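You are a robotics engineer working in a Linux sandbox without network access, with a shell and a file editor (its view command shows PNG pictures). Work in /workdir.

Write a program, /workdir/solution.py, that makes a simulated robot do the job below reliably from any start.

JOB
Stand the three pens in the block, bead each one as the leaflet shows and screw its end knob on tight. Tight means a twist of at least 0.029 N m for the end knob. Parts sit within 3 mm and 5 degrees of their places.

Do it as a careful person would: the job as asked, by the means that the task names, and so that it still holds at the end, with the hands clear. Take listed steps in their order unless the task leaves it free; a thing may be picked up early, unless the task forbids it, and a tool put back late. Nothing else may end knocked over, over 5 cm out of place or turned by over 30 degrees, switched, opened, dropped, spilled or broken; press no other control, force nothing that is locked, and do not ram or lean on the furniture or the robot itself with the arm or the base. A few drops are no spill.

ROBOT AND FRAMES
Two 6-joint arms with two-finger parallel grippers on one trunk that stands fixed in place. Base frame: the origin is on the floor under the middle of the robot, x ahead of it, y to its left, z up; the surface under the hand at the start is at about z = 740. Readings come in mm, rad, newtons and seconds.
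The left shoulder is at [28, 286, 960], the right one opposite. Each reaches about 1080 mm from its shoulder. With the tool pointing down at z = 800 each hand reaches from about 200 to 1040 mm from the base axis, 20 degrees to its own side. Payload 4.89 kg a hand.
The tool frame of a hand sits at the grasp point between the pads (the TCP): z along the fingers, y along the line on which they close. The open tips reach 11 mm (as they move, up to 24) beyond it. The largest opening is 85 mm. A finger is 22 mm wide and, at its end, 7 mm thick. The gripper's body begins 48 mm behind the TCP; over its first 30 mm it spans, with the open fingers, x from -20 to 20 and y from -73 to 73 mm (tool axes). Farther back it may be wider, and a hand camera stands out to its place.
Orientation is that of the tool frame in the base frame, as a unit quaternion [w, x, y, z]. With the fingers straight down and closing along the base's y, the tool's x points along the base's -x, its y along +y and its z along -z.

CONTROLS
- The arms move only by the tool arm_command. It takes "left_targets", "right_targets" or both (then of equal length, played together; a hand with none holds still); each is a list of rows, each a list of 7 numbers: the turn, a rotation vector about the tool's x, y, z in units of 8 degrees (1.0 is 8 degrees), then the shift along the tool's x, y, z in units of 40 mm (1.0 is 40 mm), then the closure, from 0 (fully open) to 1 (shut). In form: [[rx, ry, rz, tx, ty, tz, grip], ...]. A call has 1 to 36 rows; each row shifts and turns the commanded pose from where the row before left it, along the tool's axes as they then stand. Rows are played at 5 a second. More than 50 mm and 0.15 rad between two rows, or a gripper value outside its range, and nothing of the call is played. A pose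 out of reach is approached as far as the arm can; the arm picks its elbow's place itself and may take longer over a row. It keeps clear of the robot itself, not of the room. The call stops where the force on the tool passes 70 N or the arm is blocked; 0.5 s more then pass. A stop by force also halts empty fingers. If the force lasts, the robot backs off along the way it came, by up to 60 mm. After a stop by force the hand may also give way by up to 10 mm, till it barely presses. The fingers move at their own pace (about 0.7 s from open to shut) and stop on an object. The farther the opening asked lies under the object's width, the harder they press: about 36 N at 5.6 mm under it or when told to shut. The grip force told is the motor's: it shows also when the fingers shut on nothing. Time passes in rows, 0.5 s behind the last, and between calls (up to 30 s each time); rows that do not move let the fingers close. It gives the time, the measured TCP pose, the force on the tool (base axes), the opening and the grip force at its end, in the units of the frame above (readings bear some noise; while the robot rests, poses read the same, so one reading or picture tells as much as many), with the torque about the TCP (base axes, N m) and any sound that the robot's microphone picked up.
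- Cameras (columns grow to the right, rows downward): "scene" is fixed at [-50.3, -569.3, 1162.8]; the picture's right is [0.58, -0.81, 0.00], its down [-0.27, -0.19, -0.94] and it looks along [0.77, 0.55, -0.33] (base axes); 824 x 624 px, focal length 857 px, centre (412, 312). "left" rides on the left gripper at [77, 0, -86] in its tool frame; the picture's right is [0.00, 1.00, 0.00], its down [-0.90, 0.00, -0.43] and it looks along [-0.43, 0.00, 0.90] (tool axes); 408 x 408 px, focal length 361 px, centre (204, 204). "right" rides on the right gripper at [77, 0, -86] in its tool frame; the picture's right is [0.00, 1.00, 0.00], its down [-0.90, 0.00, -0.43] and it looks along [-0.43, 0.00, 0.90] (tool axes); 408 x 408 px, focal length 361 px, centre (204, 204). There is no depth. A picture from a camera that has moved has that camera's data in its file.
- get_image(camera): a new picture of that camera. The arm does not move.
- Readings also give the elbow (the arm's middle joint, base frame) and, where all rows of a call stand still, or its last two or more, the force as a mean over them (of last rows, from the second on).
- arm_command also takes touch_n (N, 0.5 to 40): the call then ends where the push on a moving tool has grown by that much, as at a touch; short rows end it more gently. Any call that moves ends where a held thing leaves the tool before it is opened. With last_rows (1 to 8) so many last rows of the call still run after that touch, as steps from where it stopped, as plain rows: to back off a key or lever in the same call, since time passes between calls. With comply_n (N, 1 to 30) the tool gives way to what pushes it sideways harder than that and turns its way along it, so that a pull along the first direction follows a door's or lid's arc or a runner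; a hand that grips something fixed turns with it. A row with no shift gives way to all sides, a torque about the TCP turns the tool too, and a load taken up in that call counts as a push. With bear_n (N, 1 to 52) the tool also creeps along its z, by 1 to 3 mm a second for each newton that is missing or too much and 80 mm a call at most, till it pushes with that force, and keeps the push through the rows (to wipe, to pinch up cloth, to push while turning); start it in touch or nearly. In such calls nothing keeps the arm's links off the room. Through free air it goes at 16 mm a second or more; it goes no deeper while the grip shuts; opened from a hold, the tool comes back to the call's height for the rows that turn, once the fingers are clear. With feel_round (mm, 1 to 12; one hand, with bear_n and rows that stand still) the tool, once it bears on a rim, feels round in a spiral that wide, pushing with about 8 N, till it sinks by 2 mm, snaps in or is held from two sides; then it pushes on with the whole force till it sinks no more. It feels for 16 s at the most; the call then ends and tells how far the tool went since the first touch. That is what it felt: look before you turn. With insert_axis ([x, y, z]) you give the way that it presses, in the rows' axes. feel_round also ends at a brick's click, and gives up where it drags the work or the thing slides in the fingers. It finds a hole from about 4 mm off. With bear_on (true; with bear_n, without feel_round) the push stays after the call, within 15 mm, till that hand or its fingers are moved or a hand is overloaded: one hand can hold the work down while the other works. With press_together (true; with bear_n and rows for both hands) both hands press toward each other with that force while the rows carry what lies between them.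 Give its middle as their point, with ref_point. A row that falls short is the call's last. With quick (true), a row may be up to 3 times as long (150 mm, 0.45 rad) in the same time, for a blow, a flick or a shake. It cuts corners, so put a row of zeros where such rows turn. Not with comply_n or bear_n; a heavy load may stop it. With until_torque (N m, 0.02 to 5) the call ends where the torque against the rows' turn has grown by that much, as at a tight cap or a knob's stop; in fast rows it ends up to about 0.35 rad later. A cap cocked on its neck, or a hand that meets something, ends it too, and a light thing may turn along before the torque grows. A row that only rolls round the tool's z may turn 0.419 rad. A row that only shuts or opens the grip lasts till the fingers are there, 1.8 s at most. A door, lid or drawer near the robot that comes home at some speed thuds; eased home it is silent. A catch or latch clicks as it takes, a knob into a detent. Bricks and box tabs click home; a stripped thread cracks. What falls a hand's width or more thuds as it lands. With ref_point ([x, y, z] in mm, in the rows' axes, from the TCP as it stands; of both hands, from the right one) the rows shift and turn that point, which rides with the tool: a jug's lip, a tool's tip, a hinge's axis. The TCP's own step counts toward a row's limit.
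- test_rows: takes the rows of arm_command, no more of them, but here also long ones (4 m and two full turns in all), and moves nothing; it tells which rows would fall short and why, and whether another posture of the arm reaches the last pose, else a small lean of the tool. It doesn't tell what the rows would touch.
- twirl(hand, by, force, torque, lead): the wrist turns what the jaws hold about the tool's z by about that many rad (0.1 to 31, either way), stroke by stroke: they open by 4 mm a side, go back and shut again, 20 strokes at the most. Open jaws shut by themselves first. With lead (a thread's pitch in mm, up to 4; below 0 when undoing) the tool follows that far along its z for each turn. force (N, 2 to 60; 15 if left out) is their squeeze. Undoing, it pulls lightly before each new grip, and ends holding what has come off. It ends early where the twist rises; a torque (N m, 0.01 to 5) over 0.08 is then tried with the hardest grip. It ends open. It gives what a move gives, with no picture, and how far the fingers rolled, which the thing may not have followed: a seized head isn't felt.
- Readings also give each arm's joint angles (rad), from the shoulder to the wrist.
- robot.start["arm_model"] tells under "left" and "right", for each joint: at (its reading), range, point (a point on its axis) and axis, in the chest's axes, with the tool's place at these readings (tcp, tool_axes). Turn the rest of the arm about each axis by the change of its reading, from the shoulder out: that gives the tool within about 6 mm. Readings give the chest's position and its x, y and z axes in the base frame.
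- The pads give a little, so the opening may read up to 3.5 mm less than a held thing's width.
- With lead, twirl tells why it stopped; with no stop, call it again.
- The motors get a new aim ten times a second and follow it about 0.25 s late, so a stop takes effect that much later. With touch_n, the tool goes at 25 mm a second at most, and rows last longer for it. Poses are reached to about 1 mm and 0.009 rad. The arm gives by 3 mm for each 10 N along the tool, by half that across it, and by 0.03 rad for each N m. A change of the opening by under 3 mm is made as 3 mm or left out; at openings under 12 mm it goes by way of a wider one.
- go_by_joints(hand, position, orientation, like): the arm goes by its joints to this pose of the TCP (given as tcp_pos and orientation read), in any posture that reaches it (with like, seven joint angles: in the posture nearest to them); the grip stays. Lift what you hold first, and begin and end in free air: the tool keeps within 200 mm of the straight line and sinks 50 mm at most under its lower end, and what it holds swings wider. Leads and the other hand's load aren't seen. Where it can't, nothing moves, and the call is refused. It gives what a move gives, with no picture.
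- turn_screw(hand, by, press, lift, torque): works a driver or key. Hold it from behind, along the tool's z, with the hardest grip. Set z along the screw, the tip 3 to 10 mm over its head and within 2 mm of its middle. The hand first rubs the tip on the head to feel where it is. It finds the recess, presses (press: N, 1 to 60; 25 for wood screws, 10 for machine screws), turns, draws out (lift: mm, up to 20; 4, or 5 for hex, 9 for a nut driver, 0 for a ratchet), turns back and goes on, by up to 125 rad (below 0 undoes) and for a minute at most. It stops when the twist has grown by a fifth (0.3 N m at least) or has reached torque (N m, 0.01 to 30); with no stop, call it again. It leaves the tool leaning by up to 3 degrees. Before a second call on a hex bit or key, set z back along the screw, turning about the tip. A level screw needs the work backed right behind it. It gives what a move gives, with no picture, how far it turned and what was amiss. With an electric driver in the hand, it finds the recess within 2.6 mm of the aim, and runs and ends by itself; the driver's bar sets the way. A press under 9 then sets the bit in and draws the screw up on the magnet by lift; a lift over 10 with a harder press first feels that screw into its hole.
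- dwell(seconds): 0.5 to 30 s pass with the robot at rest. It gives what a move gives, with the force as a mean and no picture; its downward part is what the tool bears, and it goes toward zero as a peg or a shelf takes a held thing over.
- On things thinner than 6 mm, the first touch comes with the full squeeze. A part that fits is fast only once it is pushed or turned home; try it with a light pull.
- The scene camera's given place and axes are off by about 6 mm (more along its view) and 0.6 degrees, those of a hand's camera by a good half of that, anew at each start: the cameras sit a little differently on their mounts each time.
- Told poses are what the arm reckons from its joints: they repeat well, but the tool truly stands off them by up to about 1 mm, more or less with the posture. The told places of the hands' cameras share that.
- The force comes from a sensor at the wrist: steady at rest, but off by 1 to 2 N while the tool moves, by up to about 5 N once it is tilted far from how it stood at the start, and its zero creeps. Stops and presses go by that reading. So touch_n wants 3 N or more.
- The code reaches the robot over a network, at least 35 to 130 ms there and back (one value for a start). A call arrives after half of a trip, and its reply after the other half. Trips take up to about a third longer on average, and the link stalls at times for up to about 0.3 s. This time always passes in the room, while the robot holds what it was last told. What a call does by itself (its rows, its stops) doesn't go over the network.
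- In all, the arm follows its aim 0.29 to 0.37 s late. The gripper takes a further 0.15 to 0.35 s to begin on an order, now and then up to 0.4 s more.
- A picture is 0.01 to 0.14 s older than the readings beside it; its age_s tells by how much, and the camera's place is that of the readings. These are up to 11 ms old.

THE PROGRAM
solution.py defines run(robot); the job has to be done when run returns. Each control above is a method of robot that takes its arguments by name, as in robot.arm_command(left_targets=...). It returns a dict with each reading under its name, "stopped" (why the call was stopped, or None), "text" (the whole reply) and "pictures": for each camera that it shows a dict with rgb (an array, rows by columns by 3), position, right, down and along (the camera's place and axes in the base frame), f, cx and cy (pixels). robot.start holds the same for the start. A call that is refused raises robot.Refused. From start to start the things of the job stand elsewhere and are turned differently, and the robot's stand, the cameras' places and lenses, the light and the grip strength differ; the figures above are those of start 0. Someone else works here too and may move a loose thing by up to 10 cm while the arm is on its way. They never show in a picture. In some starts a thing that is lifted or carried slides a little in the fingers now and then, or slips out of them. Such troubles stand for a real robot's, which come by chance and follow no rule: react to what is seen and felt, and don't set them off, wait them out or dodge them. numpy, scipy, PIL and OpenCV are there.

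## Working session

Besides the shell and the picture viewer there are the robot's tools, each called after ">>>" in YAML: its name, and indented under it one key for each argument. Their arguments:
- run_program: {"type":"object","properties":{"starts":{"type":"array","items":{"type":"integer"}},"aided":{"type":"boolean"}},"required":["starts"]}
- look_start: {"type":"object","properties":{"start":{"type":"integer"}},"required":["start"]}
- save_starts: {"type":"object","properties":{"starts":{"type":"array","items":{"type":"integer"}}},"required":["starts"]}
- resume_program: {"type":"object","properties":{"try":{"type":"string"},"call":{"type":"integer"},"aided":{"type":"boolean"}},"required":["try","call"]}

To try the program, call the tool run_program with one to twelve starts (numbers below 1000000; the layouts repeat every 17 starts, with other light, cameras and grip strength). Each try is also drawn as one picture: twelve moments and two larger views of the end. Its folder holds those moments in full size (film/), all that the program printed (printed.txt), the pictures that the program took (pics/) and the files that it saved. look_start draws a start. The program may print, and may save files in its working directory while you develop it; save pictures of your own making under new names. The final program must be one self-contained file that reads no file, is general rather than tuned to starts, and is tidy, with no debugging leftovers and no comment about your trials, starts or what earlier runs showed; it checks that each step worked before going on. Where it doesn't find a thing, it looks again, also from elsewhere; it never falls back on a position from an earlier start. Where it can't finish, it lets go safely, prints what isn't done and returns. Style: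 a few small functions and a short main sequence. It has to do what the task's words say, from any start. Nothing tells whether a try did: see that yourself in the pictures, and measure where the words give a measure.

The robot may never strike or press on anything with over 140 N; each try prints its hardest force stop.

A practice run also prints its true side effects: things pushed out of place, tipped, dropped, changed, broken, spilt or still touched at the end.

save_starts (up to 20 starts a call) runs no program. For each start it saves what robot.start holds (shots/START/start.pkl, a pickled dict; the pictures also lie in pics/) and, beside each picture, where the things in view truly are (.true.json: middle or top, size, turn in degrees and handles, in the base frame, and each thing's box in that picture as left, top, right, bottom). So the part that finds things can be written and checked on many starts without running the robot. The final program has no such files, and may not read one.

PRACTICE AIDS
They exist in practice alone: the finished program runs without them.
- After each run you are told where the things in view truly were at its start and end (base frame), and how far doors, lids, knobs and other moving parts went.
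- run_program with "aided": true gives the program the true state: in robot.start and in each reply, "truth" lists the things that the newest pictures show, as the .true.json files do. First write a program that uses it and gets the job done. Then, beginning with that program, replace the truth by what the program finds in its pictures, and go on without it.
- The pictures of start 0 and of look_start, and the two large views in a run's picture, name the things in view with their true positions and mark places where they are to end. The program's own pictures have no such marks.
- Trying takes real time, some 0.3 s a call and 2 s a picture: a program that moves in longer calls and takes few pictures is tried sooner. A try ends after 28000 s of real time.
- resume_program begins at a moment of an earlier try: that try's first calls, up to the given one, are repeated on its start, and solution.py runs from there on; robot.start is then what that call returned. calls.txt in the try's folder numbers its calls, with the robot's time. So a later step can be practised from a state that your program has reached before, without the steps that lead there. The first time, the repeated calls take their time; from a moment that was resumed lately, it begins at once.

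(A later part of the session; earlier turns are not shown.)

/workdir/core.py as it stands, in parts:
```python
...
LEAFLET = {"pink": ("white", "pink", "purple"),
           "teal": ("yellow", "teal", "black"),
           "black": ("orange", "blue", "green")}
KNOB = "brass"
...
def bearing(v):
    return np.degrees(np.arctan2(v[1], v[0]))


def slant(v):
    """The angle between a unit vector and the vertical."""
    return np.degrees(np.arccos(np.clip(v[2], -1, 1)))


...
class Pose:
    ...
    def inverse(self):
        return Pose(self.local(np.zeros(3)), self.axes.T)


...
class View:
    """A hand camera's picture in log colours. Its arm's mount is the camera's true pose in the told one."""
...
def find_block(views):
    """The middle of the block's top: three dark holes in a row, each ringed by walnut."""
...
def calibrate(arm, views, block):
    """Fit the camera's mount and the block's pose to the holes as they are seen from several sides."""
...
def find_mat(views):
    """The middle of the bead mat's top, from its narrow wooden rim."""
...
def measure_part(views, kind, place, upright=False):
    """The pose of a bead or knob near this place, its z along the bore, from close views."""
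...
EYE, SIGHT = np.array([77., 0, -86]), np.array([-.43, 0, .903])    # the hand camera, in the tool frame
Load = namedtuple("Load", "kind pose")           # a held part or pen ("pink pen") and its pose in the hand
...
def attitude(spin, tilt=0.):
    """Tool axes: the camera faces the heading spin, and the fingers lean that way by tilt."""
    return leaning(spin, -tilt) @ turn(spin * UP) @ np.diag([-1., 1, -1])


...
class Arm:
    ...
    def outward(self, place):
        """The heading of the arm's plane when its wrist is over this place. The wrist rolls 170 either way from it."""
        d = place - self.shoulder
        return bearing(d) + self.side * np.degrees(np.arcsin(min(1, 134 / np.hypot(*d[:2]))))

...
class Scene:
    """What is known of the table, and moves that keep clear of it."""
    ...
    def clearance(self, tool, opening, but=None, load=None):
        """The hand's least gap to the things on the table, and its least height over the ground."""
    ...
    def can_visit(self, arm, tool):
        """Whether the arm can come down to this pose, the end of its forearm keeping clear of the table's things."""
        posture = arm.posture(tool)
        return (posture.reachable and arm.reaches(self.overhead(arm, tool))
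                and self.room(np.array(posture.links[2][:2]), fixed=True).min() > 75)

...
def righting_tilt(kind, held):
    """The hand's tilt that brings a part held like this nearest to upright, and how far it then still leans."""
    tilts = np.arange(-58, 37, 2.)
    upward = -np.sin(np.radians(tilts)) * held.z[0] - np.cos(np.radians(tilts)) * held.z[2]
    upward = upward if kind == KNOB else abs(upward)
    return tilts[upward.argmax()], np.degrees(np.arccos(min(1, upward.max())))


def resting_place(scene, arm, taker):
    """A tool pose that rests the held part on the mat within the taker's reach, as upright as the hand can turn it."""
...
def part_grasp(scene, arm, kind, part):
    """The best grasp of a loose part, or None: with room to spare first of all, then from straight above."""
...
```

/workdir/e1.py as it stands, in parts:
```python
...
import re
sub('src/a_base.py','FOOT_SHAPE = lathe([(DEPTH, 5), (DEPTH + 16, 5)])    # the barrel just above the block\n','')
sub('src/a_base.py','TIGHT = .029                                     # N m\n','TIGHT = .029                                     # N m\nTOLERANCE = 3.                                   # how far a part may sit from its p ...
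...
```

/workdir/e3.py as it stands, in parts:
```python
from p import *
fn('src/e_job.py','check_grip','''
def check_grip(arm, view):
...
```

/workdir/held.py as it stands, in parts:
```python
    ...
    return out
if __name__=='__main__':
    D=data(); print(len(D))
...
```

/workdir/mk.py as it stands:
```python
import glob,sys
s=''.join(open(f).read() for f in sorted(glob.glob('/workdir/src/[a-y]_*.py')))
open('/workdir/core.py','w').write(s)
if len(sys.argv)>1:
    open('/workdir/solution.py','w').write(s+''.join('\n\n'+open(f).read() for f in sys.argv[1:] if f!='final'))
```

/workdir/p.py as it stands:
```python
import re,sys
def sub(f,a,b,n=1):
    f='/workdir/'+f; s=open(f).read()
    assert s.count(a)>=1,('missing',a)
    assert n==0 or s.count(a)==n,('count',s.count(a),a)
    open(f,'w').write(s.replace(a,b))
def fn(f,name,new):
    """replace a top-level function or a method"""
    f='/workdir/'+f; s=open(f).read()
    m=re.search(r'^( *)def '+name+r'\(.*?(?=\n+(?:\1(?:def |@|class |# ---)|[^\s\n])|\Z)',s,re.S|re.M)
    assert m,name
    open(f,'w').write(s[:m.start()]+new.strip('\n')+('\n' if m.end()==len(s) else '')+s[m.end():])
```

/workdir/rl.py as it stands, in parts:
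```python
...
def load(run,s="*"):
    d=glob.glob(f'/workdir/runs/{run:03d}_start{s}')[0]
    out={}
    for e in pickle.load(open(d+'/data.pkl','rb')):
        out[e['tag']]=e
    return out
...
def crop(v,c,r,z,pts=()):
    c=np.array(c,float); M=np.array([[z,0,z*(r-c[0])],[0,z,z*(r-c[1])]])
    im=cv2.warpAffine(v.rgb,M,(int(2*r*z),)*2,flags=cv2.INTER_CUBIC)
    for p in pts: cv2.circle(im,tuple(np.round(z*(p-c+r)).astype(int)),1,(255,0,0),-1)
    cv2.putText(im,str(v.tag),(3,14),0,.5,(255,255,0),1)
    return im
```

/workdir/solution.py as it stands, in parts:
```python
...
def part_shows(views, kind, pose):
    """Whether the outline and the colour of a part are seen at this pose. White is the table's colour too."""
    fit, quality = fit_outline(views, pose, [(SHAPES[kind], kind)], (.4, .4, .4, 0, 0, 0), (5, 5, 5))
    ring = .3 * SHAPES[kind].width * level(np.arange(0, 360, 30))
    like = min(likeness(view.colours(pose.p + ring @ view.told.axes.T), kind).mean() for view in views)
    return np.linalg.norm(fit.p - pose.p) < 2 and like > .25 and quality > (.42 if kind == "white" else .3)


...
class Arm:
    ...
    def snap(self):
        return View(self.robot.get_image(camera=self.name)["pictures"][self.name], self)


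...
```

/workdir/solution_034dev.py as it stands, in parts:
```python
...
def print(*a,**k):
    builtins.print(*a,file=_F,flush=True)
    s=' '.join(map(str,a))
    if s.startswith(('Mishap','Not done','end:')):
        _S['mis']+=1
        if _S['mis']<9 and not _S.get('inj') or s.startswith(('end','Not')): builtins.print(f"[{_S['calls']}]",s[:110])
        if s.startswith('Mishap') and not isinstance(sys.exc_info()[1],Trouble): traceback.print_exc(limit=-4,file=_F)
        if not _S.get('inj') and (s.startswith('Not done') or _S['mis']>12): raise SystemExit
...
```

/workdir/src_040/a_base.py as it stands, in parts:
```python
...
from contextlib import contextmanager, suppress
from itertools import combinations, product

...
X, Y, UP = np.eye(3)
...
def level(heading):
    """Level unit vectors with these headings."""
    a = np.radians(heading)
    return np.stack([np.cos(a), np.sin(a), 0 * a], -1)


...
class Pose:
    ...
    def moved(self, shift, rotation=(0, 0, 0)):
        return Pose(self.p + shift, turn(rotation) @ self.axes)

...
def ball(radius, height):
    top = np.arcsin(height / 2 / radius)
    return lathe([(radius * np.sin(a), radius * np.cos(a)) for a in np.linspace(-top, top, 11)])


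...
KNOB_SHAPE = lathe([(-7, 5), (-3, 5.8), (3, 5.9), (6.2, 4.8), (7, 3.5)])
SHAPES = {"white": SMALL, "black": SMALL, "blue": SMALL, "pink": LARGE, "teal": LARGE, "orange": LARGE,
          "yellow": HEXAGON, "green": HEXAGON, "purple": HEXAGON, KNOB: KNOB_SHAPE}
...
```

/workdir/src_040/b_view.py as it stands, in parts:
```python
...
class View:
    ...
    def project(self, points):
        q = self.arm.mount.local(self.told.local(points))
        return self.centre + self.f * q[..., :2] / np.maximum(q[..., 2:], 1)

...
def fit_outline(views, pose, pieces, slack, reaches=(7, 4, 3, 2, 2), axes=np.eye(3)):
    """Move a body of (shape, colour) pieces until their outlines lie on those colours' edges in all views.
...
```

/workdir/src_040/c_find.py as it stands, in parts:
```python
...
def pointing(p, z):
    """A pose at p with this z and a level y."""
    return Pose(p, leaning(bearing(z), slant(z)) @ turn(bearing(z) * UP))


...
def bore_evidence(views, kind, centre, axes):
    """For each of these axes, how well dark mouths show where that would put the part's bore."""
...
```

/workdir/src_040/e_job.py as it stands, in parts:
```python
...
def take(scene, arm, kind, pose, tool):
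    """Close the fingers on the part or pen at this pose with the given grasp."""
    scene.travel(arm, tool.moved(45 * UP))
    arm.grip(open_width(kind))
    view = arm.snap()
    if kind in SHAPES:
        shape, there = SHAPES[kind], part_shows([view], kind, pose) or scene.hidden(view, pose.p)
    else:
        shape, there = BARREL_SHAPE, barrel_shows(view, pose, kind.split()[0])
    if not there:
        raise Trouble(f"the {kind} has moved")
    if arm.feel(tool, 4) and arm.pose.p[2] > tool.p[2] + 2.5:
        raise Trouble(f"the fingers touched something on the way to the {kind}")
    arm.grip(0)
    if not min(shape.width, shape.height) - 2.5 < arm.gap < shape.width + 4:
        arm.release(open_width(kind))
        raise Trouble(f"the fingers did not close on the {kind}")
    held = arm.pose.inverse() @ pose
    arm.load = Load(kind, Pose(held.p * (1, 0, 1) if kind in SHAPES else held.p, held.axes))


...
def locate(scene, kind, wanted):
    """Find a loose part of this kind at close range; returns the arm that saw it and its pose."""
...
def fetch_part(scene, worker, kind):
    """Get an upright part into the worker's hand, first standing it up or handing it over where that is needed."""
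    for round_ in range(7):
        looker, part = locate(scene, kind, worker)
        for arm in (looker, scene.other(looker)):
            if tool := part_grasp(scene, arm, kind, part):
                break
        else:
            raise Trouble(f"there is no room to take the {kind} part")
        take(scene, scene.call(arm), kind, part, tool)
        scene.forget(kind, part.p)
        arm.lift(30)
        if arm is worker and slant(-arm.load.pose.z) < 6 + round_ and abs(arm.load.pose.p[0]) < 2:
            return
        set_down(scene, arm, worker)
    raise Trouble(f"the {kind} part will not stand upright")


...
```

```bash
cd /workdir && cat > t36.py <<'E'
import glob,os,re,json,sys
import numpy as np
from PIL import Image, ImageDraw
s=148
f=sorted(glob.glob(f'runs/041_start{s}/pics/*.png'),key=lambda p:int(os.path.basename(p).split('_')[0]))
calls=[l.split() for l in open(f'runs/041_start{s}/calls.txt')]
gi=[c for c in calls if c[3]=='get_image']
f=f[len(f)-len(gi):]
rows=[]
for c,p in zip(gi,f):
    j=json.load(open(p.replace('.png','.json')))
    pos=np.array(j['position'])
    if pos[2]<915 and 2400<float(c[1])<3700: rows.append((c,p,j))
sel=rows[:16]+rows[-16:]
im=Image.new('RGB',(150*8,150*4))
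for i,(c,p,j) in enumerate(sel):
    d=np.array([542,-304,755.])-j['position']
    u=204+j['f']*d@j['right']/(d@j['along']); v=204+j['f']*d@j['down']/(d@j['along'])
    q=Image.open(p).convert('RGB').crop((int(u-36),int(v-36),int(u+36),int(v+36))).resize((150,150),Image.LANCZOS)
    ImageDraw.Draw(q).text((2,2),f'{c[0]} {c[1]}',fill='red')
    im.paste(q,(150*(i%8),150*(i//8)))
im.save('v/k148.png')
E
python t36.py; cat rl.py | head -40
```

```text
import pickle,cv2,numpy as np,glob
from core import *
class FA: pass
def load(run,s="*"):
    d=glob.glob(f'/workdir/runs/{run:03d}_start{s}')[0]
    out={}
    for e in pickle.load(open(d+'/data.pkl','rb')):
        out[e['tag']]=e
    return out
def view(e):
    c=dict(e['cam']); c['rgb']=cv2.imdecode(np.frombuffer(c['png'],np.uint8),1)
    a=FA(); h=e['hand']; a.name=h; r=e['read']
    w,*xyz=r[h+'_orientation']; a.pose=Pose(r[h+'_tcp_pos'],Rotation.from_quat([*xyz,w]).as_matrix()); a.gap=r[h+'_finger_gap']
    a.mount=Pose(*e['mount']); a.load=e['load'] and Load(e['load'][0],Pose(*e['load'][1:]))
    v=View(c,a); v.rgb=c['rgb']; v.truth=e['truth']; v.tag=e['tag']; return v
def sheet(ims,cols,path):
    h,w=ims[0].shape[:2]; rows=(len(ims)+cols-1)//cols
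    S=np.zeros((rows*h,cols*w,3),np.uint8)
    for k,im in enumerate(ims): S[k//cols*h:k//cols*h+h,k%cols*w:k%cols*w+w]=im
    cv2.imwrite(path,S[...,::-1])
def crop(v,c,r,z,pts=()):
    c=np.array(c,float); M=np.array([[z,0,z*(r-c[0])],[0,z,z*(r-c[1])]])
    im=cv2.warpAffine(v.rgb,M,(int(2*r*z),)*2,flags=cv2.INTER_CUBIC)
    for p in pts: cv2.circle(im,tuple(np.round(z*(p-c+r)).astype(int)),1,(255,0,0),-1)
    cv2.putText(im,str(v.tag),(3,14),0,.5,(255,255,0),1)
    return im
```

View /workdir/v/k148.png

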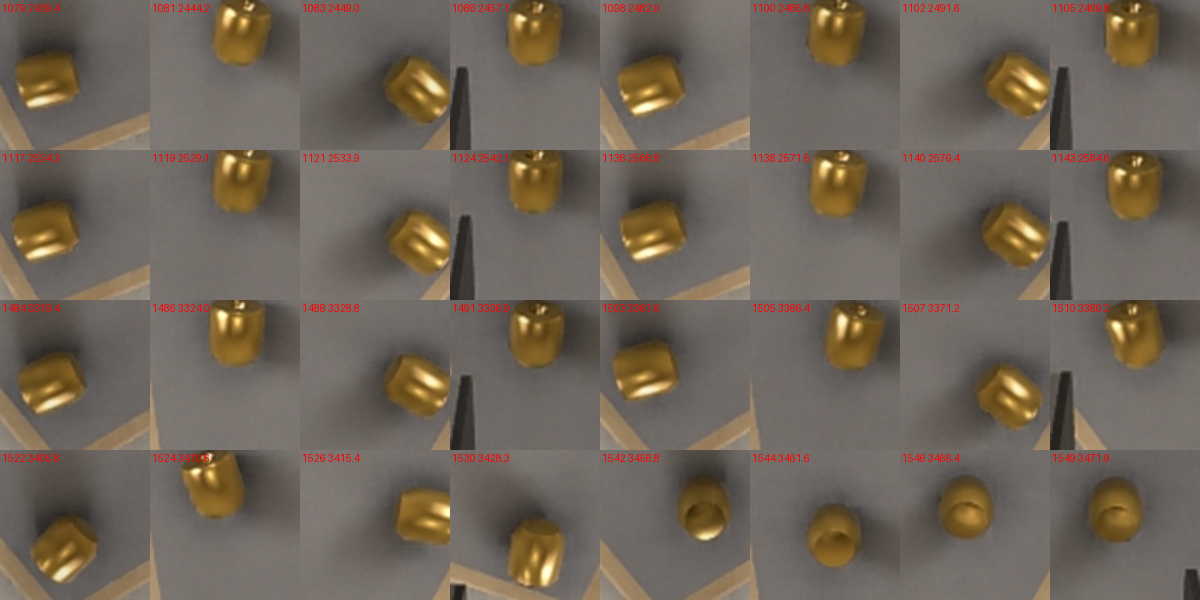

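```bash
cd /workdir && python mk.py >/dev/null; cmp solution.py solution_040.py && cat > t37.py <<'E'
import glob,os,json,pickle
import numpy as np
from PIL import Image
from core import *
s=148
f=sorted(glob.glob(f'runs/041_start{s}/pics/*.png'),key=lambda p:int(os.path.basename(p).split('_')[0]))
calls=[l.split() for l in open(f'runs/041_start{s}/calls.txt')]
gi=[c for c in calls if c[3]=='get_image']
f=f[len(f)-len(gi):]
class R: pass
r=R(); r.start=pickle.load(open(glob.glob('shots/*/start.pkl')[0],'rb'))
scene=Scene(r)
CAM=np.array([[0,1,0],[-.903,0,-.43],[-.43,0,.903]]).T
def view(p):
    j=json.load(open(p.replace('.png','.json'))); j['rgb']=np.array(Image.open(p).convert('RGB'))
    arm=scene.arms['right' in p]
    A=np.array([j['right'],j['down'],j['along']]).T@CAM.T
    arm.pose=Pose(np.array(j['position'])-A@EYE,A); arm.gap=85
    return View(j,arm)
V={int(c[0]):p for c,p in zip(gi,f)}
first=[view(p) for p in f[:22]]
scene.block=find_block(first[:8]); scene.mat=find_mat(first[:8])
arm=scene.arms[1]
own=[v for v in first if v.arm is arm]
scene.block=calibrate(arm,own,calibrate(arm,own,scene.block)); scene.mat=find_mat(first[:8])
scene.back=850; scene.filled=set(LEAFLET)
print(scene.block.p,scene.mat.p,arm.mount.p)
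if __name__=='__main__':
  for ks in ((1079,1081,1083),(1098,1100,1102),(1117,1119,1121),(1503,1505,1507),(1522,1524,1526)):
    vs=[view(V[k]) for k in ks]
    part=measure_part(vs,KNOB,np.array([530,-305,754.]))
    tool=part_grasp(scene,arm,KNOB,part)
    held=tool.inverse()@part
    arm.load=Load(KNOB,held)
    rest=resting_place(scene,arm,arm); arm.load=None
    q=rest@held
    print(ks,part.p.round(1),'bearing %.0f slant %.0f'%(bearing(part.z),slant(part.z)),'spin %.0f outward %.0f'%(bearing(-tool.x),arm.outward(tool.p)),np.round(righting_tilt(KNOB,held)),'-> rest',q.p.round(),'bearing %.0f slant %.0f'%(bearing(q.z),slant(q.z)))
    for sp in range(120,241,15):
        t=Pose(tool.p,attitude(bearing(part.z)+sp)); print('   ',sp,scene.can_visit(arm,t),np.round(scene.clearance(t,24,but=part.p),1),np.round(righting_tilt(KNOB,t.inverse()@part)),end='')
    print()
E
python t37.py
```

```text
[684.20373386  15.14736821 787.11559783] [ 644. -212.  748.] [-1.9568718   2.23353514 -1.06682954]
(1079, 1081, 1083) [ 532.3 -304.   754.4] bearing 179 slant 89 spin -1 outward -2 [-58.  31.] -> rest [ 542. -304.  755.] bearing 178 slant 31
    120 True [97.   1.2] [-58.  65.]    135 True [97.   1.2] [-58.  53.]    150 True [97.   1.2] [-58.  42.]    165 True [97.   1.2] [-58.  34.]    180 True [97.   1.2] [-58.  31.]    195 True [97.   1.2] [-58.  34.]    210 True [97.   1.2] [-58.  42.]    225 True [97.   1.2] [-58.  53.]    240 True [97.   1.2] [-58.  65.]
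(1098, 1100, 1102) [ 532.7 -305.   754.9] bearing 180 slant 90 spin -0 outward -2 [-58.  32.] -> rest [ 542. -304.  755.] bearing 178 slant 32
    120 True [97.2  1.4] [-58.  65.]    135 True [97.2  1.4] [-58.  53.]    150 True [97.2  1.4] [-58.  42.]    165 True [97.2  1.4] [-58.  35.]    180 True [97.2  1.4] [-58.  32.]    195 True [97.2  1.4] [-58.  35.]    210 True [97.2  1.4] [-58.  42.]    225 True [97.2  1.4] [-58.  53.]    240 True [97.2  1.4] [-58.  65.]
(1117, 1119, 1121) [ 531.5 -304.1  754.6] bearing 179 slant 89 spin -1 outward -2 [-58.  31.] -> rest [ 542. -304.  755.] bearing 178 slant 31
    120 True [97.   1.2] [-58.  65.]    135 True [97.   1.2] [-58.  53.]    150 True [97.   1.2] [-58.  42.]    165 True [97.   1.2] [-58.  34.]    180 True [97.   1.2] [-58.  31.]    195 True [97.   1.2] [-58.  34.]    210 True [97.   1.2] [-58.  42.]    225 True [97.   1.2] [-58.  53.]    240 True [97.   1.2] [-58.  65.]Traceback (most recent call last):
  File "/workdir/t37.py", line 31, in <module>
    part=measure_part(vs,KNOB,np.array([530,-305,754.]))
  File "/workdir/core.py", line 569, in measure_part
    raise Trouble(f"the {kind} part is not where it seemed to be")
core.Trouble: the brass part is not where it seemed to be
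```

```bash
cd /workdir && cat > t38.py <<'E'
from t37 import *
import cv2
ims=[]
for k0 in (1079,1098,1117,1136,1155,1254,1273,1484,1503,1522):
    vs=[view(V[k]) for k in (k0,k0+2,k0+4)]
    p0=np.array([531,-304,754.]) if k0<1500 else np.array([528,-305,754.])
    centre=fit_outline(vs,Pose(p0),[(ball(6.9,13),KNOB)],(3,3,3,0,0,0),(10,7,4,3))[0].p
    out={}
    for h in range(0,360,30):
        pose,q=fit_outline(vs,pointing(centre,level(h)),[(KNOB_SHAPE,KNOB)],(1,1,1,.7,.7,.7),(3,3,2,2))
        e=bore_evidence(vs,KNOB,pose.p,pose.z[None])[0]
        side=pose.z[0]>0
        if side not in out or q+.4*e>out[side][0]: out[side]=(q+.4*e,q,e,bearing(pose.z),pose)
    print(k0,centre.round(1),'right way q %.2f e %.2f b %.0f'%out[True][1:4],'| reversed q %.2f e %.2f b %.0f'%out[False][1:4])
    if k0 in (1079,1117,1522):
      for v,k in zip(vs,(k0,k0+2,k0+4)):
        c=v.project(out[True][4].p); z=7; r=24
        M=np.array([[z,0,z*(r-c[0])],[0,z,z*(r-c[1])]])
        im=cv2.warpAffine(np.array(Image.open(V[k]).convert('RGB')),M,(2*r*z,)*2,flags=cv2.INTER_CUBIC)
        for side,col in ((True,(255,0,0)),(False,(0,255,255))):
            pose=out[side][4]
            for p in [v.project(pose(-7*UP))]: cv2.circle(im,tuple(np.round(z*(p-c+r)).astype(int)),2,col,-1)
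        ims.append(im)
Image.fromarray(np.vstack([np.hstack(ims[i:i+3]) for i in (0,3,6)])).save('v/k148b.png')
E
python t38.py
```

```text
[684.20373386  15.14736821 787.11559783] [ 644. -212.  748.] [-1.9568718   2.23353514 -1.06682954]
1079 [ 532.4 -304.   755. ] right way q 0.58 e -0.10 b -1 | reversed q 0.58 e -0.02 b 179
1098 [ 532.7 -305.   755.3] right way q 0.58 e -0.12 b -1 | reversed q 0.59 e -0.03 b 180
1117 [ 531.6 -304.1  755.3] right way q 0.58 e -0.08 b -1 | reversed q 0.59 e -0.04 b 179
1136 [ 533.4 -304.4  755.4] right way q 0.58 e -0.15 b -1 | reversed q 0.58 e -0.03 b 180
1155 [ 532.3 -304.8  755.4] right way q 0.58 e -0.13 b -0 | reversed q 0.60 e -0.03 b 180
1254 [ 533.3 -304.6  755.5] right way q 0.59 e -0.11 b -0 | reversed q 0.60 e -0.02 b 180
1273 [ 532.6 -304.3  755.3] right way q 0.56 e -0.10 b -0 | reversed q 0.58 e -0.04 b 180
1484 [ 533.  -303.6  755.4] right way q 0.55 e -0.10 b -1 | reversed q 0.56 e -0.03 b 179
1503 [ 524.7 -305.1  755.1] right way q 0.39 e -0.04 b -89 | reversed q 0.32 e -0.04 b 90
1522 [ 533.7 -308.4  755.3] right way q 0.52 e -0.03 b 28 | reversed q 0.50 e -0.03 b -152
```

View /workdir/v/k148b.png

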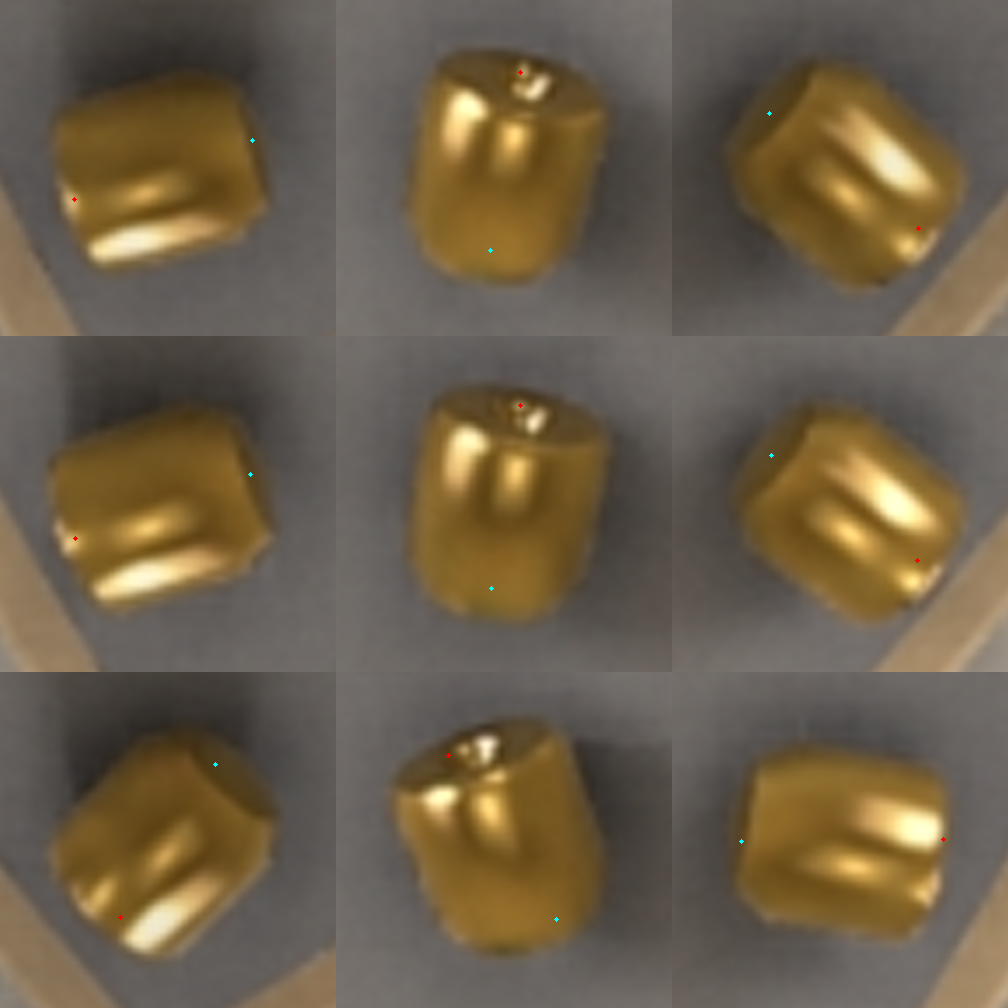

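```bash
cd /workdir && python - <<'E'
from p import sub
sub('src/e_job.py','''    for round_ in range(7):
        looker, part = locate(scene, kind, worker)
''','''    flips = cycle((0, 180))                      # a lying knob's ends can look alike, so each is tried as its top
    for round_ in range(7):
        looker, part = locate(scene, kind, worker)
        if kind == KNOB and abs(slant(part.z) - 90) < 20:
            part = part.moved(0, next(flips) * part.x)
''')
sub('src/a_base.py','from itertools import combinations, product','from itertools import combinations, cycle, product')
sub('src/e_job.py','''    view = arm.snap()
    if kind in SHAPES:
        shape, there''','''    view, name = arm.snap(), f"{kind} part" if kind in SHAPES else kind
    if kind in SHAPES:
        shape, there''')
sub('src/e_job.py','f"the {kind} has moved"','f"the {name} has moved"')
sub('src/e_job.py','on the way to the {kind}")','on the way to the {name}")')
sub('src/e_job.py','did not close on the {kind}")','did not close on the {name}")')
E
python mk.py >/dev/null; python mk.py final; diff solution_040.py solution.py; awk 'length>120' solution.py | wc -l; cat > t39.py <<'E'
from t37 import *
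vs=[view(V[k]) for k in (1098,1100,1102)]
part=measure_part(vs,KNOB,np.array([530,-305,754.]))
for flip in (0,180):
    q=part.moved(0,flip*part.x)
    tool=part_grasp(scene,arm,KNOB,q); held=tool.inverse()@q
    print(flip,'z bearing %.0f slant %.0f'%(bearing(q.z),slant(q.z)),'spin %.0f'%bearing(-tool.x),np.round(righting_tilt(KNOB,held)),part_shows([view(V[1105])],KNOB,q))
E
python t39.py
```

```text
7c7
< from itertools import combinations, product
---
> from itertools import combinations, cycle, product
1002c1002
<     view = arm.snap()
---
>     view, name = arm.snap(), f"{kind} part" if kind in SHAPES else kind
1008c1008
<         raise Trouble(f"the {kind} has moved")
---
>         raise Trouble(f"the {name} has moved")
1010c1010
<         raise Trouble(f"the fingers touched something on the way to the {kind}")
---
>         raise Trouble(f"the fingers touched something on the way to the {name}")
1014c1014
<         raise Trouble(f"the fingers did not close on the {kind}")
---
>         raise Trouble(f"the fingers did not close on the {name}")
1229a1230
>     flips = cycle((0, 180))                      # a lying knob's ends can look alike, so each is tried as its top
1231a1233,1234
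>         if kind == KNOB and abs(slant(part.z) - 90) < 20:
>             part = part.moved(0, next(flips) * part.x)
0
[684.20373386  15.14736821 787.11559783] [ 644. -212.  748.] [-1.9568718   2.23353514 -1.06682954]
0 z bearing 180 slant 90 spin -0 [-58.  32.] True
180 z bearing -0 slant 90 spin 150 [-58.  43.] True
```

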